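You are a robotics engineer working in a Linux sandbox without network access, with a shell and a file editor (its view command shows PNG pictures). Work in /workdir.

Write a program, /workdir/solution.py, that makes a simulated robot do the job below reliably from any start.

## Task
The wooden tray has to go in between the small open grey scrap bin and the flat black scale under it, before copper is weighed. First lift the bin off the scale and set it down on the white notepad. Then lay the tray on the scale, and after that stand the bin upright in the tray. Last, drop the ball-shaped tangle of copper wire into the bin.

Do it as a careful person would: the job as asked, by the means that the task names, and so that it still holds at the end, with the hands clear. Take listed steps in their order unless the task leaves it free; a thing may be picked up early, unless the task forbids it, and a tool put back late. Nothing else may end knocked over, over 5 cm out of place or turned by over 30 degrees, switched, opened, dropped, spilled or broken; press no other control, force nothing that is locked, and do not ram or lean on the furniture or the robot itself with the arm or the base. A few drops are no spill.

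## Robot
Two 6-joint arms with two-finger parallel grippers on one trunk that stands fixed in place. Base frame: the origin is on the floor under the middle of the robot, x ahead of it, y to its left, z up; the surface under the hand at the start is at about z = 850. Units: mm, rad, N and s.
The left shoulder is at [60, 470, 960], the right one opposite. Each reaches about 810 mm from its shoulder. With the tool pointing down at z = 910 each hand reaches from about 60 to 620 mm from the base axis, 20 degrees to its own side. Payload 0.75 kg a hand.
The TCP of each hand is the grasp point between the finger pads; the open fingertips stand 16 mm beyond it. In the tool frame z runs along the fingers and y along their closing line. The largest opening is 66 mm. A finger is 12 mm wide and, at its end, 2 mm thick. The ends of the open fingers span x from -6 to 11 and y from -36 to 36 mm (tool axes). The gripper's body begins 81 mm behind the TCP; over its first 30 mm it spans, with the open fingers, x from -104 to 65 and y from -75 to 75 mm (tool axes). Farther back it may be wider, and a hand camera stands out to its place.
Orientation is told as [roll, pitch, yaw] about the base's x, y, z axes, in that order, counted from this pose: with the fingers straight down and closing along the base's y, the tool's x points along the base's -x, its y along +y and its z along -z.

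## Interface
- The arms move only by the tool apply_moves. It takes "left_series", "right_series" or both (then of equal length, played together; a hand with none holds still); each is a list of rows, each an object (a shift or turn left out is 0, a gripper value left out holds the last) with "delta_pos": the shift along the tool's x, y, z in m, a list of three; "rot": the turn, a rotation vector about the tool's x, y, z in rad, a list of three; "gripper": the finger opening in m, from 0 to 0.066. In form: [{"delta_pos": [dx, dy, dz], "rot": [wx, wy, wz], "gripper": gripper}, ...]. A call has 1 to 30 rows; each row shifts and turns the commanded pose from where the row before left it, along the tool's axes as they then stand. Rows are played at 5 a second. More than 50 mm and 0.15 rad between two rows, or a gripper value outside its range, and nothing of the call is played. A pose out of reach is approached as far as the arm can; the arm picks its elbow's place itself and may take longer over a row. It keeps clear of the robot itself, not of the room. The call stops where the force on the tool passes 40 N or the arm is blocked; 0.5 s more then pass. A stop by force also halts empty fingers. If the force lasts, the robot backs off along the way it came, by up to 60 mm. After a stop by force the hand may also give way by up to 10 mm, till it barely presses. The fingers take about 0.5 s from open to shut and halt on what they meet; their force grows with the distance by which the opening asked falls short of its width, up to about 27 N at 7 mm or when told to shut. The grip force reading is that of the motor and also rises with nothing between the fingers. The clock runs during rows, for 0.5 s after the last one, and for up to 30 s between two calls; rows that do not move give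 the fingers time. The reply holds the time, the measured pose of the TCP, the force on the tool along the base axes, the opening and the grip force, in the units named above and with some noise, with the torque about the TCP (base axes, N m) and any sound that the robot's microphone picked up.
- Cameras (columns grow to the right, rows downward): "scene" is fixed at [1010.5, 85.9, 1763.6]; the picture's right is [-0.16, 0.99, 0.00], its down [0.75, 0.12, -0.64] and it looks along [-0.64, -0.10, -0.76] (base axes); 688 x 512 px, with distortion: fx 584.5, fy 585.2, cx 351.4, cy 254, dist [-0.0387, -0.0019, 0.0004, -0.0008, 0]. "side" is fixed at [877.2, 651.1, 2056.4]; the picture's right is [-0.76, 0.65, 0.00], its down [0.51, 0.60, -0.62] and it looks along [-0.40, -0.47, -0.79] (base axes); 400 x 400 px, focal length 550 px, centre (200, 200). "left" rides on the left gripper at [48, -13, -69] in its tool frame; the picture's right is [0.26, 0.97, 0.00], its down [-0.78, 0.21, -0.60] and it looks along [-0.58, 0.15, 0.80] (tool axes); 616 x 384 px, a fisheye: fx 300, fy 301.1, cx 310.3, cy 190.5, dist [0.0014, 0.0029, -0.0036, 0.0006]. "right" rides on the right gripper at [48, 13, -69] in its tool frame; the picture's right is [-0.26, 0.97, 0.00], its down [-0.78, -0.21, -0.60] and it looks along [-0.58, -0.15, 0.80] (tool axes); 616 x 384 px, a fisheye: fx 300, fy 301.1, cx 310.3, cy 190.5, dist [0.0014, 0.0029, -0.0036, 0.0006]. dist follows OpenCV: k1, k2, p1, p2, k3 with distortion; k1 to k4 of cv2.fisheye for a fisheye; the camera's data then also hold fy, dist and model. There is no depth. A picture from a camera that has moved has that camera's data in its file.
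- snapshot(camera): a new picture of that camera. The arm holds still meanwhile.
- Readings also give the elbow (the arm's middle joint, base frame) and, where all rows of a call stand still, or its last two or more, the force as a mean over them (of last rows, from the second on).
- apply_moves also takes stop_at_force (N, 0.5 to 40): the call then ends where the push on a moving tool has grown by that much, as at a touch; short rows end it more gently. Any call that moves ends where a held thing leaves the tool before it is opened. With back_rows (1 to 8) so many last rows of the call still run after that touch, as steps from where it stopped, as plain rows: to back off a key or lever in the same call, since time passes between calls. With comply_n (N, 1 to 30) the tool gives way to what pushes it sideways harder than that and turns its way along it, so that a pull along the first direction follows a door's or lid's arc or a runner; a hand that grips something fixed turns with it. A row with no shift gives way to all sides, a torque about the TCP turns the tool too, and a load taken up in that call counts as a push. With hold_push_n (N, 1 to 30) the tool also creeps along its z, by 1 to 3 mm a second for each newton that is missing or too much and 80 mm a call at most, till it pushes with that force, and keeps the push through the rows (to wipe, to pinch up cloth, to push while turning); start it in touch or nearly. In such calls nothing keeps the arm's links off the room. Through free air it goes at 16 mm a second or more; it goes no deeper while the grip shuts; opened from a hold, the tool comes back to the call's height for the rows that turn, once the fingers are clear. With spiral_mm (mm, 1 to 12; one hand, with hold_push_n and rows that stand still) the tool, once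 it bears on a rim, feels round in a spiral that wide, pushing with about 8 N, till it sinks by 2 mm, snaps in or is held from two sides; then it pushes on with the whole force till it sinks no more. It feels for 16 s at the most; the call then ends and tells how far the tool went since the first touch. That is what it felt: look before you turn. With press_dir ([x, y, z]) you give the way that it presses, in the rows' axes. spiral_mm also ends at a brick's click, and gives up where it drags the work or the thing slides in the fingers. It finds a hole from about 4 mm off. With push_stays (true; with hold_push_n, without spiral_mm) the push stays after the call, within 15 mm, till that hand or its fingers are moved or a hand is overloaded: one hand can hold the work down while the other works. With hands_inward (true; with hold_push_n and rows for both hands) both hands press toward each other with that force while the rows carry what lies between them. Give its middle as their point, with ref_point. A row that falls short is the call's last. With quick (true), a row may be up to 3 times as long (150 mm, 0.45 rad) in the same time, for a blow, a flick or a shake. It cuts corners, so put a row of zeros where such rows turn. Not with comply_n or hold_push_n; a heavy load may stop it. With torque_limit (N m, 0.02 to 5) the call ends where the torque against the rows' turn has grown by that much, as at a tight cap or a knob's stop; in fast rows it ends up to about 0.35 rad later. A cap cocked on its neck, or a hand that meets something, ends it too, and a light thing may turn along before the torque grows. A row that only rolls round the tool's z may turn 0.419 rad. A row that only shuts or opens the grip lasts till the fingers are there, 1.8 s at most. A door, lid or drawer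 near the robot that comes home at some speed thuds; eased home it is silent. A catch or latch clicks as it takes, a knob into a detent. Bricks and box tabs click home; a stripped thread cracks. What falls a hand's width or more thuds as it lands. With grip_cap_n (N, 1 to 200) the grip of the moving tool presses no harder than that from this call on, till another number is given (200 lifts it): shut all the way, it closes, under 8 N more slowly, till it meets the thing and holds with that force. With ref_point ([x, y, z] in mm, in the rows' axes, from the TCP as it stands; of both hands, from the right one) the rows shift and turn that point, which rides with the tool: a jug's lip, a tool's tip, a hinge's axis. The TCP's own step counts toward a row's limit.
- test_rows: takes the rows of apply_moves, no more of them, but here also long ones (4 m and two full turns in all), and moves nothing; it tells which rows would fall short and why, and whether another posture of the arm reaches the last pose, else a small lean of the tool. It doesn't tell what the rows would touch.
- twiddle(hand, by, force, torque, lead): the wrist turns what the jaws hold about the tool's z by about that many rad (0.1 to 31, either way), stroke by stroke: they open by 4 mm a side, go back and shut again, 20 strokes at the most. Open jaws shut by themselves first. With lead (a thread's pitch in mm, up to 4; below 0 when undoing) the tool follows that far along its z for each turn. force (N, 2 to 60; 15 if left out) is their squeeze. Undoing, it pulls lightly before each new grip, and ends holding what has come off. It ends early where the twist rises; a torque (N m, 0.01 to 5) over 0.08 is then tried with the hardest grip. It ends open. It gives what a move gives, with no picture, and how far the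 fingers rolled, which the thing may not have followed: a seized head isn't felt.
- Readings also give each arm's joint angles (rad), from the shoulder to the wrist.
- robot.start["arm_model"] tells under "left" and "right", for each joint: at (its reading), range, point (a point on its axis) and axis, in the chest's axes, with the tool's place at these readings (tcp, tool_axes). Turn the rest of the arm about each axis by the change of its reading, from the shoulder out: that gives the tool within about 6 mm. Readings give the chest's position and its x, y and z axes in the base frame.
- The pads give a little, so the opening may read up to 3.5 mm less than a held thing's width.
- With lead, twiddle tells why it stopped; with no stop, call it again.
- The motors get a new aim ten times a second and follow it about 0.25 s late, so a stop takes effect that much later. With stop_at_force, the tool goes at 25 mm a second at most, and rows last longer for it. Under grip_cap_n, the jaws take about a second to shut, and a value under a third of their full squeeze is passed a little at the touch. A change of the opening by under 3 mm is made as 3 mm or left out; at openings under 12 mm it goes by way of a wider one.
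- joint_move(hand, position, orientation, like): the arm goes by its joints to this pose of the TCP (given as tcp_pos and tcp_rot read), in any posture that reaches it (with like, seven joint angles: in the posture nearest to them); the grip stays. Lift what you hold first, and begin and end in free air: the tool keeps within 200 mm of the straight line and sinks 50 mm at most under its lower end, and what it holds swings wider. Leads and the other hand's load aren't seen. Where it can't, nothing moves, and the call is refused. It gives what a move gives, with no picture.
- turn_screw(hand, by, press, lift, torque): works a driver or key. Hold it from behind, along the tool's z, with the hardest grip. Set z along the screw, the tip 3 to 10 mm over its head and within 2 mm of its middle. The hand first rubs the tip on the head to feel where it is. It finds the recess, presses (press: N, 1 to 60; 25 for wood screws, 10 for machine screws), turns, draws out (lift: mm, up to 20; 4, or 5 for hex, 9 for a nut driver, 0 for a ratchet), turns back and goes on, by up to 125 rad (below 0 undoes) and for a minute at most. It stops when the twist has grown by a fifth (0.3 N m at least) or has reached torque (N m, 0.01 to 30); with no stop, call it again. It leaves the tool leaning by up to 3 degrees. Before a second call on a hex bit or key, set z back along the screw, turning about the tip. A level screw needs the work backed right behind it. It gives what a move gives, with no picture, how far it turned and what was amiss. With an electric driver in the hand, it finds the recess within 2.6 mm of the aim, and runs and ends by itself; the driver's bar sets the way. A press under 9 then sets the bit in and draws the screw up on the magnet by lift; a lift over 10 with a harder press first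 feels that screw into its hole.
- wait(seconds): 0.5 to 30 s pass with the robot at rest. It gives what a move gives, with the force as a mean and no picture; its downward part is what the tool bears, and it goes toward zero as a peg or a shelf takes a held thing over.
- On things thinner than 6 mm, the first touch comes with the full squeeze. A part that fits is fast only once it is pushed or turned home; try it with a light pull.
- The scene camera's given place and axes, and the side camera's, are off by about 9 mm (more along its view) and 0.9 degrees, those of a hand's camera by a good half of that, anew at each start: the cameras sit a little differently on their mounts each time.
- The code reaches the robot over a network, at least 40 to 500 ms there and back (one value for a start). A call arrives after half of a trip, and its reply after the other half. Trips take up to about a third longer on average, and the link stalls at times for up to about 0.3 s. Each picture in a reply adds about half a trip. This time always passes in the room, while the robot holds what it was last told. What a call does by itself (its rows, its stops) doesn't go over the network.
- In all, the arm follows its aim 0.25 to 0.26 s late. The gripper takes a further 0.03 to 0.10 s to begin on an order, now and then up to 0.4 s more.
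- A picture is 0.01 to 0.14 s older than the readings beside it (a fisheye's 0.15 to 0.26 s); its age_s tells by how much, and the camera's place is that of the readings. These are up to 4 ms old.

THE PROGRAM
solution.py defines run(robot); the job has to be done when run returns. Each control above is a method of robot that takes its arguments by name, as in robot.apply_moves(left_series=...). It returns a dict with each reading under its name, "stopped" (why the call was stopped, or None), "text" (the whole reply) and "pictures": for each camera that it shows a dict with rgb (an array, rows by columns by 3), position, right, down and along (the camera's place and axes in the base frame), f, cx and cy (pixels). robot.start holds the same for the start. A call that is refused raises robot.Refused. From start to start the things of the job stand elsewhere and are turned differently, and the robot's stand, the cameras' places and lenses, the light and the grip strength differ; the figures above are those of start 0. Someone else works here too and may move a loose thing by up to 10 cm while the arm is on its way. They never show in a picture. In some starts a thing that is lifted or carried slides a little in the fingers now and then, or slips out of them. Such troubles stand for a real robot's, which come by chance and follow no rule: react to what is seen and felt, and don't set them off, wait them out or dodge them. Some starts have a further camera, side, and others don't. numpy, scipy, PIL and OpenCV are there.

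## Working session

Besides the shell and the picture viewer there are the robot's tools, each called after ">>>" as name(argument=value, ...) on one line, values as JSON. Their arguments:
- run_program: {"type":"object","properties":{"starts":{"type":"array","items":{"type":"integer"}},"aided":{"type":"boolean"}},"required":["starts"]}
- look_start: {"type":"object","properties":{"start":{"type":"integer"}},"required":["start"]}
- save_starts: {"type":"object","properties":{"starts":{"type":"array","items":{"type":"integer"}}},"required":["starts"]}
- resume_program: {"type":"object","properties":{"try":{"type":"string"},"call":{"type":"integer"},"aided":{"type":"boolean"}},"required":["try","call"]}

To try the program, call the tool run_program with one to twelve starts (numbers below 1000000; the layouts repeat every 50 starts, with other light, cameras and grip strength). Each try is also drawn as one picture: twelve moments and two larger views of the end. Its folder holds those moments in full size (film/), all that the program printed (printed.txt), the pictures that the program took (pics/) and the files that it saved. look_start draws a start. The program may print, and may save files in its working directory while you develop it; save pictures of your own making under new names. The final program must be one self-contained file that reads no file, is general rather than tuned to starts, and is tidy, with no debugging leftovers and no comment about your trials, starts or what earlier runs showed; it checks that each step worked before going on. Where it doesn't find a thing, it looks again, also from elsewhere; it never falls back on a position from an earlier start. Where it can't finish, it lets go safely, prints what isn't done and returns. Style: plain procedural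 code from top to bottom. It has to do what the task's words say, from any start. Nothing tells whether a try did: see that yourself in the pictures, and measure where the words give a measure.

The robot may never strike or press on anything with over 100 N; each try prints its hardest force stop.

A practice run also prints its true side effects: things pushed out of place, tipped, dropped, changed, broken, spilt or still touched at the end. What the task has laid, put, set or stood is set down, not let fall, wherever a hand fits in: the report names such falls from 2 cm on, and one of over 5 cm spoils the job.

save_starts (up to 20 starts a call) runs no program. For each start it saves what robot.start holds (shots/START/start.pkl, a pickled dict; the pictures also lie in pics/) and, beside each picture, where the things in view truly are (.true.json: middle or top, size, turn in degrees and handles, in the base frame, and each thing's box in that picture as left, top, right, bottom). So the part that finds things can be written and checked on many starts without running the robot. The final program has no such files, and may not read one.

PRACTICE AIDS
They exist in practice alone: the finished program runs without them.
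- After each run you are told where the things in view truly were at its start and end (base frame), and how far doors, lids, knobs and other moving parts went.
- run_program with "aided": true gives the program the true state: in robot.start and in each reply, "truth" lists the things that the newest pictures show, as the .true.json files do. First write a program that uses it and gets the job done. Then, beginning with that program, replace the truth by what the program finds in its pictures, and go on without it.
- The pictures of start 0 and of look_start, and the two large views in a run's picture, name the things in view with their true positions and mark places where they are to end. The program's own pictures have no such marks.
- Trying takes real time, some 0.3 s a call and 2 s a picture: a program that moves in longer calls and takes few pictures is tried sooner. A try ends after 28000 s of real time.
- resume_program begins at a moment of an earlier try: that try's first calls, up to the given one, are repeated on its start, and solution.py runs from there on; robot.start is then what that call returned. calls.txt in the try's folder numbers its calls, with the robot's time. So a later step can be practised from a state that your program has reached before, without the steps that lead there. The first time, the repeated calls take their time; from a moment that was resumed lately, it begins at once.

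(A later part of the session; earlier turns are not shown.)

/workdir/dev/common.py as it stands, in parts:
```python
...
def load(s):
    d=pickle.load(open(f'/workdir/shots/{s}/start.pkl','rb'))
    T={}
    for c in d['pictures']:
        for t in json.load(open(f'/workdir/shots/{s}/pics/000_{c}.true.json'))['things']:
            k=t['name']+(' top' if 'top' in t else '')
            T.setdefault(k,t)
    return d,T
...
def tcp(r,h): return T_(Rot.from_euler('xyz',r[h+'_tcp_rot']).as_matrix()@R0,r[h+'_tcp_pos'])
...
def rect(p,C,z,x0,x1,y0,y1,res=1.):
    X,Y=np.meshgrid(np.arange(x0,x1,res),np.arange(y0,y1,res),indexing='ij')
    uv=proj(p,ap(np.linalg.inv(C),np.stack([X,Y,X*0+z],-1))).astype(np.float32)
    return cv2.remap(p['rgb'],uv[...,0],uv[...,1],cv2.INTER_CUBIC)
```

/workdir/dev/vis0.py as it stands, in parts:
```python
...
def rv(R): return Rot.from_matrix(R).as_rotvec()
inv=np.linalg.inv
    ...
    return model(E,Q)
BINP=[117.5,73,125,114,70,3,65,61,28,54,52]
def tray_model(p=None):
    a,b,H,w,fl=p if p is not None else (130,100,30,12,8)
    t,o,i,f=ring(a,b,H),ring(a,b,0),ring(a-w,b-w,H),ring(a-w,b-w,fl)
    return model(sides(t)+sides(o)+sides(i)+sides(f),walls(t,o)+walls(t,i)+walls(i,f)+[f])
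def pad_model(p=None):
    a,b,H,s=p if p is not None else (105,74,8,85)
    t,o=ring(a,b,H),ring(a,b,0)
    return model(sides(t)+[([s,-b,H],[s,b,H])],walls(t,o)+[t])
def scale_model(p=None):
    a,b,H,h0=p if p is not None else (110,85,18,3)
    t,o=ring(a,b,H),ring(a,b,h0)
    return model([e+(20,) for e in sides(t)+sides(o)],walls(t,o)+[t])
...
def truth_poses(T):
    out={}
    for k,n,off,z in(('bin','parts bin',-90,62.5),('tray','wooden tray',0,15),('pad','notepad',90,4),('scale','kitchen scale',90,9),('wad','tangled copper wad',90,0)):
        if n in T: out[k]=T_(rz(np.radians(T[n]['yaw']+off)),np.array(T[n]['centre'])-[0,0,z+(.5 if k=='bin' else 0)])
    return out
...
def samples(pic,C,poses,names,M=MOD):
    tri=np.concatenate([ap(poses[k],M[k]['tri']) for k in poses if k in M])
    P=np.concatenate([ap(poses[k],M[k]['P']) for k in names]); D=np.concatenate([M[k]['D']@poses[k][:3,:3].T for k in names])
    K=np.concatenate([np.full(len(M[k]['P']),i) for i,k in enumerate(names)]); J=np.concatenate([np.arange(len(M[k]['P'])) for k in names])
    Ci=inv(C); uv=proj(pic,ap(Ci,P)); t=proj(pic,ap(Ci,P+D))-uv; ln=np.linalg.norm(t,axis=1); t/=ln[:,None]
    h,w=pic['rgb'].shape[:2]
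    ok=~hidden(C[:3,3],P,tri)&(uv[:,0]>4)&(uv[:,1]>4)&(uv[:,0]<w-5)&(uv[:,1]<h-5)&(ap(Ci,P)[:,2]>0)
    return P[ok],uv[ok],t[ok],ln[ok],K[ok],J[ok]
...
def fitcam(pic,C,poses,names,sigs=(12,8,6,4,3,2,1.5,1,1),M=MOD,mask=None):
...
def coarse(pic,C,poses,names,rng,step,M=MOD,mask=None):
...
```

```bash
cd /workdir/dev; python3 - <<'E'
s=open('vis0.py').read()
s=s.replace("BINP=[117.5,73,125,114,70,3,65,61,28,54,52]","BINP=[117.9,72.1,125,113.4,71.5,1.5,67.7,62.7,32,58.4,52.8]")
s=s.replace("(130,100,30,12,8)","(130,100,30,10,8)").replace("(105,74,8,85)","(105.3,74.7,7,84)").replace("(110,85,18,3)","(110,84.5,12.6,12.6)")
open('vis0.py','w').write(s)
E
cat > hand.py <<'E'
from fing2 import *
import glob
x,MT=pickle.load(open('mounts.pkl','rb')); print(x)
N=['bin','tray','pad','scale']
out=[]
for s in (1,2,3,4,5,8,16,18):
    d,T=load(s); X=truth_poses(T)
    L=pickle.load(open(f'../runs/006_start{s}/log.pkl','rb'))
    for i,l in enumerate(L):
        if l['tag']=='open' : continue
        for h in('left','right'):
            if h not in l['pics']: continue
            p=l['pics'][h]; M=tcp(l['r'],h)
            C0=M@MT[(s,h)]
            if len(samples(p,C0,X,N)[0])<30: continue
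            C=coarse(p,C0,X,N,.1,.012)
            C,q=fitcam(p,C,X,N,(16,12,12,8,8,6,4,3,2,1.5,1,1))
            Tt=C@inv(MT[(s,h)])
            n=len(samples(p,C,X,N)[0])
            print(s,h[0],i,l['tag'],np.round(M[:3,3]),'dp',Tt[:3,3]-M[:3,3],'dr',np.degrees(rv(Tt[:3,:3]@M[:3,:3].T)),'q %.2f'%q,n)
            out.append(dict(s=s,h=h,i=i,M=M,T=Tt,q=q,n=n,j=np.array(l['r'][h+'_joint angles']),cmd=l['cmd'][h],C=C))
pickle.dump(out,open('hand.pkl','wb'))
E
time python3 hand.py
```

```text
[  8.53  -0.21  15.93  -1.27  -0.28  16.     5.     0.89  15.85  16.33 -22.99   5.65]
1 l 0 start [ 256.  138. 1180.] dp [-6.04 -8.48  0.12] dr [-2.8  -1.35  2.74] q 0.54 494
1 r 0 start [ 259. -131. 1181.] dp [-3.8   4.56  1.21] dr [ 1.91 -0.67  0.94] q 0.56 512
1 r 1 pose [ 300. -328. 1130.] dp [-3.76  9.67  1.27] dr [ 0.74 -1.32  0.65] q 0.56 251
1 r 7 pose [ 399. -196. 1103.] dp [ 0.98  6.7  -0.2 ] dr [ 1.29 -0.69  0.38] q 0.48 257
1 r 8 pose [ 454. -135. 1051.] dp [-2.21  4.09  0.21] dr [ 1.43 -1.63  0.62] q 0.47 201
1 r 9 pose [ 351. -389. 1046.] dp [-4.58  2.24 -0.11] dr [ 1.32 -2.49  0.38] q 0.63 109
1 r 10 pose [ 331. -408.  976.] dp [0.32 0.56 1.18] dr [ 1.3  -1.4   0.32] q 0.43 206
1 r 11 pose [ 279. -431. 1093.] dp [-3.75  6.5   2.69] dr [ 0.51 -2.47  0.6 ] q 0.55 191
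1 l 12 pose [ 300.  297. 1127.] dp [-6.25 -8.48  1.94] dr [-2.5  -2.64  2.82] q 0.64 258
1 l 18 pose [ 485.  220. 1040.] dp [-4.21 -4.77  6.43] dr [-1.25 -3.08  3.7 ] q 0.52 264
1 l 19 pose [488. 220. 963.] dp [  6.57   0.08 -16.95] dr [-7.76  3.19  3.64] q 0.39 220
1 l 20 pose [ 486.  223. 1035.] dp [-3.82 -4.48  5.65] dr [-1.39 -3.07  3.47] q 0.49 265
1 l 21 pose [ 381.  128. 1028.] dp [-3.8  -6.63  0.59] dr [-2.5  -2.01  3.28] q 0.55 341
1 l 22 pose [399. 110. 950.] dp [-7.69 -4.93  4.63] dr [-3.6  -1.42  2.84] q 0.52 258
1 l 23 pose [ 534.  139. 1042.] dp [ 8.09 11.01 24.16] dr [-1.26 -1.44 -1.58] q 0.52 41
2 l 0 start [ 280.  217. 1181.] dp [4.5  2.86 0.03] dr [ 3.37 -3.36  1.58] q 0.57 479
2 r 0 start [ 300. -470. 1158.] dp [0.42 5.96 7.62] dr [ 0.98 -0.22  5.71] q 0.64 159
2 r 1 pose [ 301. -331. 1135.] dp [-1.92  2.81  2.56] dr [0.22 0.91 5.5 ] q 0.66 202
2 r 7 pose [ 400.  -94. 1097.] dp [-0.69  4.04 -0.88] dr [-0.69  1.2   4.84] q 0.57 220
2 r 8 pose [ 455.  -33. 1046.] dp [-4.49  0.97 -3.45] dr [-2.34 -0.12  3.67] q 0.50 138
2 r 9 pose [ 394. -261. 1042.] dp [-8.76  4.42  2.2 ] dr [-0.58 -0.51  4.29] q 0.67 106
2 r 10 pose [ 375. -282.  974.] dp [ 0.23 -0.89  0.71] dr [1.27 0.63 4.77] q 0.51 195
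2 r 11 pose [ 284. -430. 1096.] dp [-44.91  22.73 -36.33] dr [ 3.69 -9.42 -6.32] q 0.48 127
2 l 12 pose [ 304.  299. 1128.] dp [7.61 1.26 3.03] dr [ 4.39 -2.55  0.53] q 0.59 281
2 l 18 pose [ 457.  342. 1040.] dp [0.24 1.3  4.38] dr [ 5.54 -1.4  -0.42] q 0.52 249
2 l 19 pose [460. 340. 965.] dp [ 1.74 10.34 -1.35] dr [ 2.11 -0.55 -1.87] q 0.50 185
2 l 20 pose [ 458.  341. 1027.] dp [ 3.34 -0.4   1.06] dr [ 5.57 -0.5  -0.76] q 0.55 227
2 l 21 pose [ 382.  230. 1032.] dp [ 1.24 -0.51  4.95] dr [ 5.57 -2.53 -0.07] q 0.50 302
2 l 22 pose [400. 210. 952.] dp [-3.49 -3.5  -0.68] dr [ 4.23 -2.17 -2.03] q 0.58 226
2 l 23 pose [ 525.  254. 1040.] dp [-9.95 -0.04  4.43] dr [ 5.05 -4.42 -0.32] q 0.52 40
3 l 0 start [ 293.  200. 1181.] dp [-5.39  1.11  2.54] dr [-2.35  2.16 -0.88] q 0.55 483
3 r 0 start [ 301. -470. 1158.] dp [-5.39  7.53  7.72] dr [-1.13 -2.02 -2.26] q 0.63 125
3 r 1 pose [ 297. -330. 1134.] dp [-5.71  9.64  3.76] dr [ 0.39 -1.73 -2.52] q 0.65 173
3 r 7 pose [ 400. -141. 1100.] dp [ 1.41  5.71 -1.  ] dr [ 0.66 -0.52 -2.23] q 0.52 236
3 r 8 pose [ 456.  -81. 1048.] dp [-6.99  5.84 -1.18] dr [ 1.   -2.41 -1.47] q 0.50 138
3 r 9 pose [ 340. -334. 1043.] dp [ 0.09 -0.1  -3.22] dr [ 1.9  -1.55 -1.53] q 0.63 93
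3 r 10 pose [ 319. -355.  976.] dp [-0.38  0.89  0.51] dr [ 1.45 -1.24 -1.57] q 0.47 193
3 r 11 pose [ 280. -429. 1094.] dp [ 7.81 10.22 15.13] dr [-1.93  0.78 -2.21] q 0.55 120
3 l 12 pose [ 301.  297. 1129.] dp [-10.73  -0.42  -0.22] dr [-3.13  1.35  0.23] q 0.51 308
3 l 18 pose [ 374.  349. 1044.] dp [-5.21 -9.07  7.66] dr [-1.66 -1.02  0.97] q 0.47 186
3 l 19 pose [376. 349. 966.] dp [-1.54 -1.33  1.66] dr [-3.92  1.3   2.17] q 0.53 166
3 l 20 pose [ 374.  349. 1031.] dp [  4.95 -11.27  11.12] dr [-0.95  0.64  1.39] q 0.48 169
3 l 21 pose [ 378.  181. 1042.] dp [-0.43 -4.09  9.38] dr [-1.03  2.23  0.75] q 0.44 346
3 l 22 pose [400. 160. 953.] dp [-2.58  3.68  3.03] dr [-1.81  1.78  2.66] q 0.56 228
3 l 23 pose [ 499.  189. 1041.] dp [4.71 5.02 1.27] dr [-3.07  0.66  2.82] q 0.48 45
3 l 24 wad [539. 158. 991.] dp [-6.27  4.36  5.86] dr [-2.91 -0.22  1.59] q 0.54 40
4 l 0 start [ 267.  114. 1181.] dp [-4.69 -6.94  1.56] dr [-1.25 -3.88 -1.52] q 0.66 516
4 r 0 start [ 300. -470. 1158.] dp [-0.82  6.79  4.65] dr [-1.79 -0.65 -0.78] q 0.70 155
4 r 1 pose [ 300. -330. 1132.] dp [0.42 2.64 1.33] dr [-0.3  -0.78 -0.48] q 0.71 193
4 r 7 pose [ 401. -140. 1098.] dp [ 2.32  2.9  -0.17] dr [-0.2  -0.49 -0.7 ] q 0.63 255
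4 r 8 pose [ 455.  -84. 1048.] dp [ 2.54  4.12 -1.44] dr [-0.32 -0.57 -0.71] q 0.55 162
4 r 9 pose [ 398. -359. 1043.] dp [-0.9   5.71  2.98] dr [-1.59 -0.86 -0.59] q 0.74 72
4 r 10 pose [ 378. -381.  973.] dp [-2.32  0.85  0.48] dr [-0.89 -1.32 -0.05] q 0.49 150
4 r 11 pose [ 281. -427. 1092.] dp [-0.5   4.26  2.58] dr [-1.5  -0.7  -0.71] q 0.69 140
4 l 12 pose [ 302.  298. 1127.] dp [-1.15 -2.62  2.84] dr [ 0.84 -4.65 -2.73] q 0.62 285
4 l 18 pose [ 372.  349. 1043.] dp [25.31  7.31 -3.94] dr [-0.07 -2.12 -3.5 ] q 0.56 147
4 l 19 pose [374. 348. 964.] dp [-0.69 -1.79  1.61] dr [ 2.06 -3.83 -4.25] q 0.55 143
4 l 20 pose [ 374.  348. 1030.] dp [-0.78 -5.89  6.49] dr [ 3.77 -3.3  -3.59] q 0.59 167
4 l 21 pose [ 377.  181. 1044.] dp [ 2.75 -4.61  2.8 ] dr [ 0.28 -3.18 -3.3 ] q 0.57 355
4 l 22 pose [401. 160. 950.] dp [-5.38 -9.08  5.33] dr [ 0.63 -4.27 -4.77] q 0.64 261
4 l 23 pose [ 558.  197. 1043.] dp [  5.64 -11.07   9.31] dr [ 3.26 -5.61 -5.56] q 0.68 32
5 l 0 start [ 300.  190. 1181.] dp [1.63 6.08 0.53] dr [ 2.45 -0.53  1.91] q 0.56 493
5 r 0 start [ 301. -470. 1158.] dp [-13.45  50.96  61.54] dr [-14.33  -1.32   4.74] q 0.58 122
5 r 1 pose [ 298. -332. 1133.] dp [4.48 1.31 1.87] dr [-4.23 -2.83  6.45] q 0.66 193
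5 r 7 pose [ 399.  -88. 1097.] dp [ 0.6   7.22 -0.63] dr [-3.61 -3.9   5.48] q 0.54 210
5 r 8 pose [ 454.  -33. 1046.] dp [-1.66  8.54  1.37] dr [-4.94 -5.19  5.42] q 0.50 117
5 r 9 pose [ 398. -324. 1044.] dp [-1.81  5.54  2.64] dr [-5.55 -3.17  6.6 ] q 0.72 87
5 r 10 pose [ 375. -346.  974.] dp [15.13 -7.53  3.39] dr [-0.17  3.45  7.82] q 0.31 187
5 r 11 pose [ 280. -429. 1095.] dp [4.52 0.56 5.09] dr [-4.47 -0.73  6.45] q 0.58 121
5 l 12 pose [ 300.  298. 1127.] dp [1.21 3.88 0.49] dr [ 2.44 -0.29  2.01] q 0.62 300
5 l 18 pose [ 458.  297. 1041.] dp [-1.51  3.81  5.62] dr [3.05 0.37 1.69] q 0.50 262
5 l 19 pose [459. 297. 966.] dp [1.56 4.75 1.1 ] dr [2.69 1.45 1.21] q 0.48 195
5 l 20 pose [ 459.  298. 1030.] dp [-3.21 -5.69  8.39] dr [ 5.61 -0.46  1.71] q 0.42 249
5 l 21 pose [ 383.  229. 1031.] dp [4.35 6.91 2.12] dr [2.05 0.96 1.07] q 0.54 323
5 l 22 pose [400. 209. 952.] dp [-3.11  1.97 -1.47] dr [2.65 0.55 0.93] q 0.58 207
5 l 23 pose [ 498.  246. 1040.] dp [ 2.44 -9.2   3.21] dr [ 5.32 -0.94  0.49] q 0.54 53
5 l 24 wad [539. 217. 992.] dp [1.47 3.95 1.15] dr [2.39 0.74 1.6 ] q 0.51 50
8 l 0 start [ 269.  231. 1181.] dp [-3.3   0.28  1.36] dr [-1.62  0.4  -0.15] q 0.54 488
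8 r 0 start [ 300. -470. 1158.] dp [-2.83  7.88 14.86] dr [-1.03 -0.21  1.87] q 0.71 134
8 r 1 pose [ 299. -330. 1133.] dp [7.58 4.4  7.27] dr [-0.63  1.59  2.66] q 0.59 168
8 r 7 pose [ 401.  -90. 1098.] dp [-0.75  2.32 -1.61] dr [-0.35  0.28  2.18] q 0.52 193
8 r 8 pose [ 457.  -33. 1049.] dp [ 1.13  0.85 -1.85] dr [-1.05  0.8   1.58] q 0.51 118
8 r 9 pose [ 398. -233. 1041.] dp [-5.46  2.6   0.82] dr [-0.46 -0.69  1.73] q 0.62 86
8 r 10 pose [ 376. -255.  972.] dp [-1.1  -0.5   0.31] dr [0.6  0.23 1.75] q 0.46 168
8 r 11 pose [ 282. -428. 1094.] dp [ 17.37   0.09 -30.78] dr [4.47 2.05 3.03] q 0.55 123
8 l 12 pose [ 301.  296. 1126.] dp [-2.8  -1.73  1.22] dr [-1.6   0.42  0.06] q 0.57 364
8 l 18 pose [ 477.  338. 1040.] dp [-2.86 -1.11  5.38] dr [-0.86 -0.54  0.81] q 0.55 239
8 l 19 pose [478. 337. 963.] dp [-1.13 -4.8   0.76] dr [-0.35  0.19  0.6 ] q 0.53 168
8 l 20 pose [ 479.  338. 1026.] dp [-2.37  0.    4.56] dr [-1.17 -0.49  0.99] q 0.53 225
8 l 21 pose [ 382.  230. 1031.] dp [-1.3  -1.41  1.26] dr [-1.62  0.55  0.5 ] q 0.49 315
8 l 22 pose [400. 209. 952.] dp [-1.43  3.91  2.02] dr [-1.8   0.04  0.81] q 0.59 182
8 l 23 pose [ 547.  220. 1039.] dp [7.89 0.79 7.43] dr [-0.92 -0.37 -1.78] q 0.60 33
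16 l 0 start [ 253.  142. 1182.] dp [-3.11  1.62  0.42] dr [-1.51  1.08 -3.13] q 0.58 512
16 r 0 start [ 300. -470. 1159.] dp [-22.18  36.4   76.67] dr [-11.85  -2.57  -1.4 ] q 0.58 118
16 r 1 pose [ 298. -330. 1134.] dp [16.46  5.73 13.13] dr [-2.63  0.41  0.63] q 0.51 175
16 r 7 pose [ 449.  -90. 1097.] dp [-5.71  8.37 -0.28] dr [-1.68 -3.75  0.42] q 0.60 143
16 r 8 pose [ 504.  -33. 1046.] dp [ 7.83 -3.33 -1.26] dr [ 1.43 -2.48  4.85] q 0.47 81
16 r 9 pose [ 409. -279. 1040.] dp [-3.45  9.42  4.36] dr [-3.57 -2.98  0.3 ] q 0.63 81
16 r 10 pose [ 386. -302.  971.] dp [-0.94  3.21  0.86] dr [-2.16 -2.33  1.34] q 0.37 173
16 r 11 pose [ 282. -428. 1094.] dp [ 6.38 -1.13  2.22] dr [-2.41  0.05  0.18] q 0.44 116
16 l 12 pose [ 301.  299. 1127.] dp [-2.79 -2.31  0.45] dr [-1.2   1.02 -2.66] q 0.59 439
16 l 18 pose [ 518.  360. 1039.] dp [ -0.78 -22.03  18.16] dr [ 3.35 -0.08 -1.65] q 0.43 263
16 l 19 pose [520. 360. 963.] dp [ 3.85 -8.71  0.04] dr [-2.69  0.57 -1.93] q 0.47 217
16 l 20 pose [ 519.  360. 1032.] dp [ -0.76 -31.37  17.08] dr [ 4.54 -0.81 -0.95] q 0.41 251
16 l 21 pose [ 434.  231. 1028.] dp [-0.19 -0.92  0.9 ] dr [-2.    1.08 -2.1 ] q 0.58 333
16 l 22 pose [450. 208. 949.] dp [-0.82  1.92  1.87] dr [-0.85 -0.42 -0.92] q 0.66 191
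16 l 23 pose [ 605.  217. 1040.] dp [10.09 -0.59  4.06] dr [-0.4  -0.62 -4.06] q 0.64 32
18 l 0 start [ 292.  201. 1181.] dp [-0.65  4.8   0.35] dr [ 0.41  1.57 -1.93] q 0.55 505
18 r 0 start [ 301. -470. 1158.] dp [-7.63 24.65 -0.03] dr [-2.35 -1.99 -0.62] q 0.48 133
18 r 1 pose [ 299. -331. 1133.] dp [-0.17  0.77  0.05] dr [1.12 0.17 0.51] q 0.59 214
18 r 7 pose [ 450.  -89. 1098.] dp [-4.59  1.63 -1.05] dr [ 0.45 -0.49  0.6 ] q 0.57 171
18 r 8 pose [ 504.  -33. 1046.] dp [-4.05  2.74 -1.86] dr [ 0.05 -0.55  0.22] q 0.50 100
18 r 9 pose [ 452. -318. 1042.] dp [-3.63  3.57  1.58] dr [ 0.23 -0.67 -0.41] q 0.74 67
18 r 10 pose [ 432. -340.  973.] dp [-5.92  0.18 -0.25] dr [ 0.98 -2.11 -0.62] q 0.44 140
18 r 11 pose [ 282. -431. 1093.] dp [-0.01 12.    1.73] dr [-0.45 -0.4  -0.4 ] q 0.46 126
18 l 12 pose [ 300.  297. 1127.] dp [-1.86  1.87 -1.46] dr [ 0.43  1.58 -1.51] q 0.53 424
18 l 18 pose [ 509.  420. 1039.] dp [-3.15  2.02  4.39] dr [-0.83  0.99 -1.05] q 0.47 258
18 l 19 pose [512. 422. 964.] dp [-1.24  8.72 -1.03] dr [-3.36  1.82 -1.24] q 0.50 208
18 l 20 pose [ 512.  424. 1030.] dp [-1.49 -0.5   3.66] dr [-0.43  1.48 -1.03] q 0.51 244
18 l 21 pose [ 433.  232. 1040.] dp [-0.75  1.95  0.45] dr [-0.06  1.88 -1.28] q 0.52 295
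18 l 22 pose [449. 208. 951.] dp [ 2.32  7.38 -3.82] dr [-0.42  0.89 -1.75] q 0.57 170
18 l 23 pose [ 579.  230. 1042.] dp [-2.36 17.6  14.63] dr [ 2.73  0.28 -2.09] q 0.50 45
real	0m17.414s
user	0m17.895s
sys	0m0.281s
```

```bash
cd /workdir/dev; cat > lay.py <<'E'
from common import *
for s in range(40):
    d,T=load(s); g=lambda n:np.array(T[n]['centre'])[:2]
    S=g('kitchen scale'); w=g('tangled copper wad'); v=w-[60,470]; az=np.degrees(np.arctan2(v[1],v[0])); la=T['tangled copper wad']['yaw']+90
    print(s,S,'wad',w-S,'D %.0f az %.0f long %.0f mis %.0f'%(np.linalg.norm(v),az,(la+90)%180-90,(la-az+90)%180-90),'| tray',g('wooden tray')-S,(T['wooden tray']['yaw']+135)%180-135,'| pad',g('notepad')-S,(T['notepad']['yaw'])%180-90)
E
python3 lay.py; cat ../runs/005_start0/printed.txt | cut -c1-200 | tail -60; grep -h "^grip" ../runs/006*/printed.txt | grep "g 0" | sed 's/.*g 0/g 0/' | cut -c1-20 | tr '\n' ' '
```

```text
0 [440. -10.] wad [208. 120.] D 689 az -31 long 89 mis -60 | tray [-49. 278.] -91.0 | pad [ -77. -284.] -56.0
1 [440. -60.] wad [188. 141.] D 688 az -34 long -87 mis -53 | tray [-48. 275.] -86.0 | pad [ -90. -258.] -77.0
2 [440.  40.] wad [178. 155.] D 622 az -26 long 19 mis 45 | tray [-73. 286.] -81.0 | pad [ -47. -231.] -6.0
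3 [440. -10.] wad [151. 139.] D 631 az -33 long -3 mis 30 | tray [-70. 265.] -4.0 | pad [-102. -256.] -87.0
4 [440. -10.] wad [209. 148.] D 676 az -29 long -84 mis -55 | tray [-57. 265.] 5.0 | pad [ -43. -281.] 89.0
5 [440.  40.] wad [150. 146.] D 601 az -28 long -2 mis 26 | tray [-74. 245.] -83.0 | pad [ -46. -296.] 80.0
6 [440. -10.] wad [197. 146.] D 667 az -30 long 5 mis 35 | tray [-56. 282.] -3.0 | pad [ -66. -319.] 82.0
7 [440. -60.] wad [119. 148.] D 628 az -37 long 2 mis 39 | tray [-72. 247.] -103.0 | pad [-102. -264.] -77.0
8 [440.  40.] wad [200. 121.] D 657 az -28 long -71 mis -43 | tray [-51. 324.] -105.0 | pad [ -46. -205.] 11.0
9 [440. -10.] wad [189.  64.] D 705 az -36 long -90 mis -54 | tray [-83. 261.] 0.0 | pad [ -96. -239.] -70.0
10 [440.  40.] wad [164. 136.] D 618 az -28 long -7 mis 21 | tray [-57. 333.] -106.0 | pad [ -99. -283.] -67.0
11 [440. -60.] wad [163. 147.] D 664 az -35 long -13 mis 22 | tray [-70. 263.] 15.0 | pad [ -73. -251.] -11.0
12 [440.  40.] wad [169. 146.] D 618 az -27 long 13 mis 40 | tray [-30. 240.] -90.0 | pad [ -48. -259.] 11.0
13 [440. -10.] wad [188. 118.] D 674 az -33 long -85 mis -52 | tray [-40. 333.] -82.0 | pad [ -59. -239.] -82.0
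14 [440. -60.] wad [189. 136.] D 692 az -35 long 12 mis 47 | tray [-73. 306.] -107.0 | pad [ -75. -246.] 24.0
15 [440.  40.] wad [191. 128.] D 646 az -28 long 79 mis -73 | tray [-70. 241.] -5.0 | pad [ -84. -277.] -38.0
16 [490.  40.] wad [207. 118.] D 709 az -26 long 84 mis -70 | tray [-60. 291.] -71.0 | pad [ -84. -252.] -5.0
17 [440. -10.] wad [206.  75.] D 712 az -35 long 82 mis -63 | tray [-67. 310.] -109.0 | pad [ -54. -272.] -20.0
18 [490.  40.] wad [180. 130.] D 680 az -26 long 0 mis 26 | tray [-69. 357.] -74.0 | pad [ -38. -291.] 73.0
19 [490.  40.] wad [180. 130.] D 680 az -26 long 0 mis 26 | tray [-82. 249.] -80.0 | pad [ -61. -325.] -21.0
20 [440. -10.] wad [199. 125.] D 679 az -32 long -89 mis -57 | tray [-60. 331.] -99.0 | pad [ -50. -261.] 78.0
21 [440.  40.] wad [186. 157.] D 628 az -26 long 7 mis 33 | tray [-45. 240.] 0.0 | pad [ -95. -286.] 13.0
22 [440. -10.] wad [188. 169.] D 648 az -29 long 2 mis 31 | tray [-45. 240.] 0.0 | pad [ -74. -306.] -56.0
23 [440.  40.] wad [173. 149.] D 620 az -27 long 12 mis 39 | tray [-67. 298.] -82.0 | pad [ -66. -229.] -86.0
24 [440.  40.] wad [165. 140.] D 617 az -28 long 1 mis 29 | tray [-74. 238.] 11.0 | pad [ -91. -259.] 4.0
25 [440.  40.] wad [209. 145.] D 654 az -26 long -87 mis -61 | tray [-88. 294.] -86.0 | pad [ -82. -239.] -88.0
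26 [490.  40.] wad [194. 118.] D 698 az -27 long 80 mis -73 | tray [-48. 273.] -84.0 | pad [-113. -289.] -84.0
27 [490.  40.] wad [183. 144.] D 676 az -25 long -23 mis 2 | tray [-65. 261.] -112.0 | pad [ -74. -292.] 61.0
28 [440. -10.] wad [180. 130.] D 660 az -32 long 0 mis 32 | tray [-43. 295.] -87.0 | pad [ -50. -331.] -61.0
29 [440.  40.] wad [192. 106.] D 657 az -30 long -85 mis -55 | tray [-72. 230.] -90.0 | pad [ -57. -291.] -36.0
30 [440. -10.] wad [196.  88.] D 697 az -34 long 77 mis -69 | tray [-85. 260.] -86.0 | pad [ -40. -233.] 10.0
31 [440. -10.] wad [157. 149.] D 631 az -32 long 86 mis -62 | tray [-67. 259.] -111.0 | pad [ -71. -269.] 54.0
32 [490.  40.] wad [201. 129.] D 699 az -26 long 68 mis -86 | tray [-76. 273.] 2.0 | pad [ -18. -227.] -90.0
33 [440. -10.] wad [179. 141.] D 654 az -31 long -21 mis 10 | tray [-50. 266.] -89.0 | pad [ -28. -305.] -76.0
34 [440. -10.] wad [200.  97.] D 695 az -33 long 82 mis -65 | tray [-62. 284.] -91.0 | pad [ -65. -335.] -10.0
35 [440. -60.] wad [184. 139.] D 686 az -35 long 10 mis 45 | tray [-96. 271.] -87.0 | pad [ -82. -266.] -78.0
36 [440. -10.] wad [161. 145.] D 636 az -32 long -18 mis 14 | tray [-45. 240.] 0.0 | pad [ -78. -296.] -48.0
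37 [490. -60.] wad [163. 146.] D 706 az -33 long 84 mis -63 | tray [-41. 296.] -85.0 | pad [ -56. -241.] 83.0
38 [440. -10.] wad [199. 144.] D 669 az -30 long -65 mis -35 | tray [-65. 262.] -82.0 | pad [ -65. -260.] 17.0
39 [440.  40.] wad [200. 140.] D 648 az -27 long 89 mis -64 | tray [-80. 221.] -5.0 | pad [-103. -292.] -80.0
lift t=41.8 [478.9, 273.1, 950.3] m-cmd [ -1.7  -0.2 -13.2] [ 0.4  1.6 -0.2] F [-1.0, -0.3, -8.5] g 0.0 21.1  ['stops so far: 1, the hardest at 48 N']
  snap lifted [('parts bi', [460.0, -10.0, 931.0], 90.0, 0), ('wooden t', [388.0, 267.0, 865.0], -87.0, 0), ('tangled ', [648.0, 110.0, 886.0], -1.0, 0)]
lift t=42.9 [478.8, 272.6, 971.0] m-cmd [ -1.8  -0.7 -12.5] [ 0.4  1.6 -0.2] F [-1.1, -1.1, -9.1] g 0.0 21.3  ['stops so far: 1, the hardest at 48 N']
  snap lifted [('parts bi', [460.0, -10.0, 931.0], 90.0, 0), ('wooden t', [388.0, 267.0, 865.0], -87.0, 0), ('tangled ', [648.0, 110.0, 886.0], -1.0, 0)]
lift t=44.0 [479.5, 272.7, 990.7] m-cmd [ -1.1  -0.6 -12.8] [ 0.4  1.6 -0.3] F [-0.9, -0.5, -8.5] g 0.0 21.6  ['stops so far: 1, the hardest at 48 N']
  snap lifted [('parts bi', [460.0, -10.0, 931.0], 90.0, 0), ('wooden t', [388.0, 267.0, 865.0], -87.0, 0), ('tangled ', [648.0, 110.0, 886.0], -1.0, 0)]
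  snap lifted [('parts bi', [460.0, -10.0, 931.0], 90.0, 0), ('wooden t', [388.0, 267.0, 865.0], -87.0, 0), ('tangled ', [648.0, 110.0, 886.0], -1.0, 0)]
wait t=50.0 [480.4, 272.8, 993.5] m-cmd [ -0.2  -0.5 -10. ] [ 0.3  1.3 -0.3] F [3.6, -1.7, -5.5] g 0.0 21.4  ['stops so far: 1, the hardest at 48 N']
  snap lifted [('parts bi', [460.0, -10.0, 931.0], 90.0, 0), ('wooden t', [388.0, 267.0, 865.0], -87.0, 0), ('tangled ', [648.0, 110.0, 886.0], -1.0, 0)]
down t=53.1 [483.9, 272.6, 901.3] m-cmd [ 3.3 -0.7 12.8] [-0.3 -1.5 -0.6] F [2.5, -0.8, 10.5] g 0.0 21.2  ['stops so far: 1, the hardest at 48 N']
grip t=54.7 [484.2, 272.4, 901.0] m-cmd [ 3.6 -0.9 12.5] [-0.4 -1.8 -0.6] F [2.3, 0.2, 9.7] g 36.0 0.0  ['stops so far: 1, the hardest at 48 N']
  snap end [('parts bi', [460.0, -10.0, 931.0], 90.0, 0), ('wooden t', [388.0, 267.0, 865.0], -87.0, 0), ('tangled ', [648.0, 110.0, 886.0], -1.0, 0)]
===== 0 1 -15
servo t=60.4 [484.3, 272.0, 906.3] m-cmd [ 4.4  0.4 14.8] [-0.5 -1.8  0.6] err [2.4 0.1 7.3] [-0.2 -1.   0.3] F [5.7, -0.9, 13.2] g 36.0 0.1  ['stops so far: 1, the hardest at 48 N']
touch t=62.8 [487.2, 270.9, 903.5] m-cmd [ 7.3 -0.7 24. ] [-1.  -3.   0.5] F [7.8, -1.5, 20.9] g 36.0 0.0  ['stops so far: 1, the hardest at 48 N']
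  snap attray [('parts bi', [460.0, -10.0, 931.0], 90.0, 0), ('wooden t', [388.0, 267.0, 865.0], -87.0, 0), ('tangled ', [648.0, 110.0, 886.0], -1.0, 0)]
grip t=64.7 [487.5, 270.7, 903.3] m-cmd [ 7.6 -0.9 23.8] [-1.1 -3.1  0.4] F [0.8, 1.8, 18.4] g 0.0 21.6  ['stops so far: 1, the hardest at 48 N']
  snap gripped [('parts bi', [460.0, -10.0, 931.0], 90.0, 0), ('wooden t', [388.0, 267.0, 865.0], -87.0, 0), ('tangled ', [648.0, 110.0, 886.0], -1.0, 0)]
lift t=65.8 [482.9, 272.2, 907.4] m-cmd [3.  0.6 7.9] [-0.4 -1.2 -0.1] F [-15.2, 7.4, 1.7] g 0.0 21.4  ['stops so far: 1, the hardest at 48 N']
  snap lifted [('parts bi', [460.0, -10.0, 931.0], 90.0, 0), ('wooden t', [388.0, 267.0, 865.0], -87.0, 0), ('tangled ', [648.0, 110.0, 886.0], -1.0, 0)]
lift t=66.9 [479.3, 273.1, 916.2] m-cmd [-0.6  1.5 -3.3] [0.2 0.3 0.1] F [-13.2, 6.3, -4.5] g 0.0 21.2  ['stops so far: 1, the hardest at 48 N']
  snap lifted [('parts bi', [460.0, -10.0, 931.0], 90.0, 0), ('wooden t', [388.0, 267.0, 865.0], -87.0, 0), ('tangled ', [648.0, 110.0, 886.0], -1.0, 0)]
lift t=68.1 [478.8, 272.9, 930.1] m-cmd [-1.1  1.3 -9.4] [ 0.5  0.9 -0.1] F [-7.3, 3.5, -6.3] g 0.0 21.2  ['stops so far: 1, the hardest at 48 N']
  snap lifted [('parts bi', [460.0, -10.0, 931.0], 90.0, 0), ('wooden t', [388.0, 267.0, 865.0], -87.0, 0), ('tangled ', [648.0, 110.0, 886.0], -1.0, 0)]
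lift t=69.2 [479.4, 272.5, 945.9] m-cmd [ -0.5   0.9 -13.6] [ 0.7  1.3 -0. ] F [-3.9, 0.8, -8.2] g 0.0 21.0  ['stops so far: 1, the hardest at 48 N']
  snap lifted [('parts bi', [460.0, -10.0, 931.0], 90.0, 0), ('wooden t', [388.0, 267.0, 865.0], -87.0, 0), ('tangled ', [648.0, 110.0, 886.0], -1.0, 0)]
lift t=70.3 [480.2, 272.5, 963.7] m-cmd [  0.3   0.9 -15.8] [ 0.9  1.6 -0.2] F [-1.9, 0.7, -9.1] g 0.0 21.5  ['stops so far: 1, the hardest at 48 N']
  snap lifted [('parts bi', [460.0, -10.0, 931.0], 90.0, 0), ('wooden t', [388.0, 267.0, 865.0], -87.0, 0), ('tangled ', [648.0, 110.0, 886.0], -1.0, 0)]
lift t=71.5 [480.7, 271.9, 985.0] m-cmd [  0.8   0.3 -14.5] [ 0.9  1.4 -0. ] F [-2.6, 2.0, -8.2] g 0.0 21.2  ['stops so far: 1, the hardest at 48 N']
  snap lifted [('parts bi', [460.0, -10.0, 931.0], 90.0, 0), ('wooden t', [388.0, 267.0, 865.0], -87.0, 0), ('tangled ', [648.0, 110.0, 886.0], -1.0, 0)]
  snap lifted [('parts bi', [460.0, -10.0, 931.0], 90.0, 0), ('wooden t', [388.0, 267.0, 865.0], -87.0, 0), ('tangled ', [648.0, 110.0, 886.0], -1.0, 0)]
wait t=77.5 [481.0, 271.4, 988.1] m-cmd [  1.1  -0.2 -11.4] [ 0.7  1.1 -0.1] F [2.4, -0.5, -4.3] g 0.0 20.7  ['stops so far: 1, the hardest at 48 N']
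  snap lifted [('parts bi', [460.0, -10.0, 931.0], 90.0, 0), ('wooden t', [388.0, 267.0, 865.0], -87.0, 0), ('tangled ', [648.0, 110.0, 886.0], -1.0, 0)]
down t=80.7 [485.8, 269.9, 904.4] m-cmd [ 5.9 -1.7 19.9] [-0.7 -2.4  0.4] F [9.8, -4.2, 18.9] g 0.0 21.3  ['stops so far: 1, the hardest at 48 N']
grip t=82.2 [486.1, 269.9, 904.2] m-cmd [ 6.2 -1.7 19.7] [-1.  -2.5  0.2] F [-0.7, 1.5, 14.5] g 36.0 0.1  ['stops so far: 1, the hardest at 48 N']
  snap end [('parts bi', [460.0, -10.0, 931.0], 90.0, 0), ('wooden t', [388.0, 267.0, 865.0], -87.0, 0), ('tangled ', [648.0, 110.0, 886.0], -1.0, 0)]
===== 0 1 15
servo t=87.7 [481.6, 271.9, 898.6] m-cmd [ 1.3 -0.9  7.6] [-0.5 -0.9 -0.3] err [-0.3 -0.  -0.4] [-0.1 -0.2 -0.2] F [2.3, -1.3, 5.5] g 36.0 0.1  ['stops so far: 1, the hardest at 48 N']
touch t=92.5 [482.3, 271.3, 878.8] m-cmd [ 2.  -1.5 11.8] [-0.5 -1.  -0.4] F [-2.3, 1.7, 10.4] g 36.1 0.6  ['stops so far: 1, the hardest at 48 N']
  snap attray [('parts bi', [460.0, -10.0, 931.0], 90.0, 0), ('wooden t', [389.0, 266.0, 865.0], -87.0, 0), ('tangled ', [648.0, 110.0, 886.0], -1.0, 0)]
grip t=94.4 [482.2, 271.7, 876.4] m-cmd [ 1.9 -1.1  9.4] [-0.1 -0.8 -1. ] F [2.8, -0.7, 9.5] g 12.9 27.6  ['stops so far: 1, the hardest at 48 N']
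  snap gripped [('parts bi', [460.0, -10.0, 931.0], 90.0, 0), ('wooden t', [389.0, 266.0, 865.0], -87.0, 0), ('tangled ', [648.0, 110.0, 886.0], -1.0, 0)]
lift t=95.6 [477.3, 274.7, 877.8] m-cmd [-3.   1.9 -9.2] [ 0.9  1.1 -0.9] F [-4.6, 2.5, -6.1] g 12.0 27.6  ['stops so far: 1, the hardest at 48 N']
  snap lifted [('parts bi', [460.0, -10.0, 931.0], 90.0, 0), ('wooden t', [384.0, 266.0, 866.0], -86.0, 0), ('tangled ', [648.0, 110.0, 886.0], -1.0, 0)]
lift t=96.7 [475.7, 275.3, 890.7] m-cmd [ -4.6   2.5 -16.3] [ 1.3  2.  -0.5] F [-2.1, 1.8, -11.2] g 10.8 26.9  ['stops so far: 1, the hardest at 48 N']
  snap lifted [('parts bi', [460.0, -10.0, 931.0], 90.0, 0), ('wooden t', [383.0, 266.0, 872.0], -85.0, 4), ('tangled ', [648.0, 110.0, 886.0], -1.0, 0)]
lift t=97.9 [476.9, 274.5, 910.2] m-cmd [ -3.4   1.7 -16.8] [ 1.2  1.9 -0.5] F [-0.9, -0.4, -11.3] g 9.8 26.9  ['stops so far: 1, the hardest at 48 N']
  snap lifted [('parts bi', [460.0, -10.0, 931.0], 90.0, 0), ('wooden t', [385.0, 265.0, 882.0], -85.0, 10), ('tangled ', [648.0, 110.0, 886.0], -1.0, 0)]
lift t=99.0 [477.8, 274.4, 929.2] m-cmd [ -2.5   1.6 -17.8] [ 1.3  1.8 -0.2] F [0.1, -0.5, -13.5] g 9.8 27.6  ['stops so far: 1, the hardest at 48 N']
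  snap lifted [('parts bi', [460.0, -10.0, 931.0], 90.0, 0), ('wooden t', [387.0, 263.0, 897.0], -84.0, 12), ('tangled ', [648.0, 110.0, 886.0], -1.0, 0)]
lift t=100.2 [478.2, 273.8, 948.7] m-cmd [ -2.1   1.  -18.3] [ 1.3  1.8 -0.2] F [-1.2, -0.8, -13.2] g 9.8 27.0  ['stops so far: 1, the hardest at 48 N']
  snap lifted [('parts bi', [460.0, -10.0, 931.0], 90.0, 0), ('wooden t', [388.0, 263.0, 916.0], -84.0, 12), ('tangled ', [648.0, 110.0, 886.0], -1.0, 0)]
lift t=101.4 [479.2, 273.3, 968.6] m-cmd [ -1.1   0.5 -18.4] [ 1.3  1.9 -0.3] F [-0.9, 0.1, -13.4] g 9.8 26.9  ['stops so far: 1, the hardest at 48 N']
  snap lifted [('parts bi', [460.0, -10.0, 931.0], 90.0, 0), ('wooden t', [389.0, 263.0, 936.0], -84.0, 12), ('tangled ', [648.0, 110.0, 886.0], -1.0, 0)]
  snap lifted [('parts bi', [460.0, -10.0, 931.0], 90.0, 0), ('wooden t', [389.0, 263.0, 937.0], -84.0, 12), ('tangled ', [648.0, 110.0, 886.0], -1.0, 0)]
wait t=107.4 [480.1, 272.9, 972.1] m-cmd [ -0.2   0.1 -14.9] [ 1.1  1.6 -0.1] F [3.4, -2.5, -9.2] g 9.8 27.0  ['stops so far: 1, the hardest at 48 N']
  snap lifted [('parts bi', [460.0, -10.0, 931.0], 90.0, 0), ('wooden t', [390.0, 262.0, 939.0], -84.0, 13), ('tangled ', [648.0, 110.0, 886.0], -1.0, 0)]
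down t=110.5 [483.0, 272.1, 880.9] m-cmd [ 2.7 -0.7  8.9] [-0.3 -0.7 -0.2] F [5.2, -1.4, 7.6] g 12.0 26.7  ['stops so far: 1, the hardest at 48 N']
grip t=112.1 [482.6, 272.4, 879.1] m-cmd [ 2.3 -0.4  7.1] [-0.1 -0.7 -0.2] F [2.9, -1.3, 5.8] g 36.0 0.0  ['stops so far: 1, the hardest at 48 N']
  snap end [('parts bi', [460.0, -10.0, 931.0], 90.0, 0), ('wooden t', [391.0, 261.0, 865.0], -84.0, 0), ('tangled ', [648.0, 110.0, 886.0], -1.0, 0)]
g 0.0 26.1   g 0.0 25.2   g 0.0 23.2   g 0.0 23.4   g 0.0 26.5   g 0.0 26.0   g 0.0 25.8   g 0.0 26.0   g 0.0 25.3   g 0.0 25.1   g 0.0 25.7   g 0.0 25.6   g 0.0 26.1   g 0.0 25.5   g 0.0 22.8   g 0.0 22.6   
```

```bash
cd /workdir/dev; cat > v1.py <<'E'
from common import *
ims=[]
for s in (3,5,8,16):
    L=pickle.load(open(f'../runs/006_start{s}/log.pkl','rb'))
    l=[l for l in L if l['tag']=='wad' and 'left' in l['pics']][0]; ims.append(l['pics']['left']['rgb'][:,:,::-1]); print(l['r']['left_tcp_pos'],l['r']['left_tcp_rot'])
cv2.imwrite('a.jpg',np.vstack([np.hstack(ims[:2]),np.hstack(ims[2:])]),[1,92])
C=pickle.load(open('cams.pkl','rb')); ims=[]
for s in (16,32,9,7):
    d,T=load(s); S=np.array(T['kitchen scale']['centre'])
    im=rect(d['pictures']['side'],C[(s,'side')],880,S[0]-200,S[0]+350,S[1]-150,S[1]+450)[:,:,::-1].copy()
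    for k in range(0,600,100): cv2.line(im,(k+50,0),(k+50,550),(255,255,0),1); cv2.line(im,(0,k),(600,k),(255,255,0),1)
    ims.append(im)
cv2.imwrite('b.jpg',np.vstack([np.hstack(ims[:2]),np.hstack(ims[2:])]),[1,92])
E
python3 v1.py
```

```text
[539.1, 158.0, 991.0] [-0.002, -0.171, -0.498]
[539.2, 216.8, 991.8] [-0.009, -0.003, -0.499]
[589.4, 192.3, 989.2] [-0.011, -0.304, -0.497]
[648.6, 188.1, 990.9] [-0.012, -0.523, -0.49]
```

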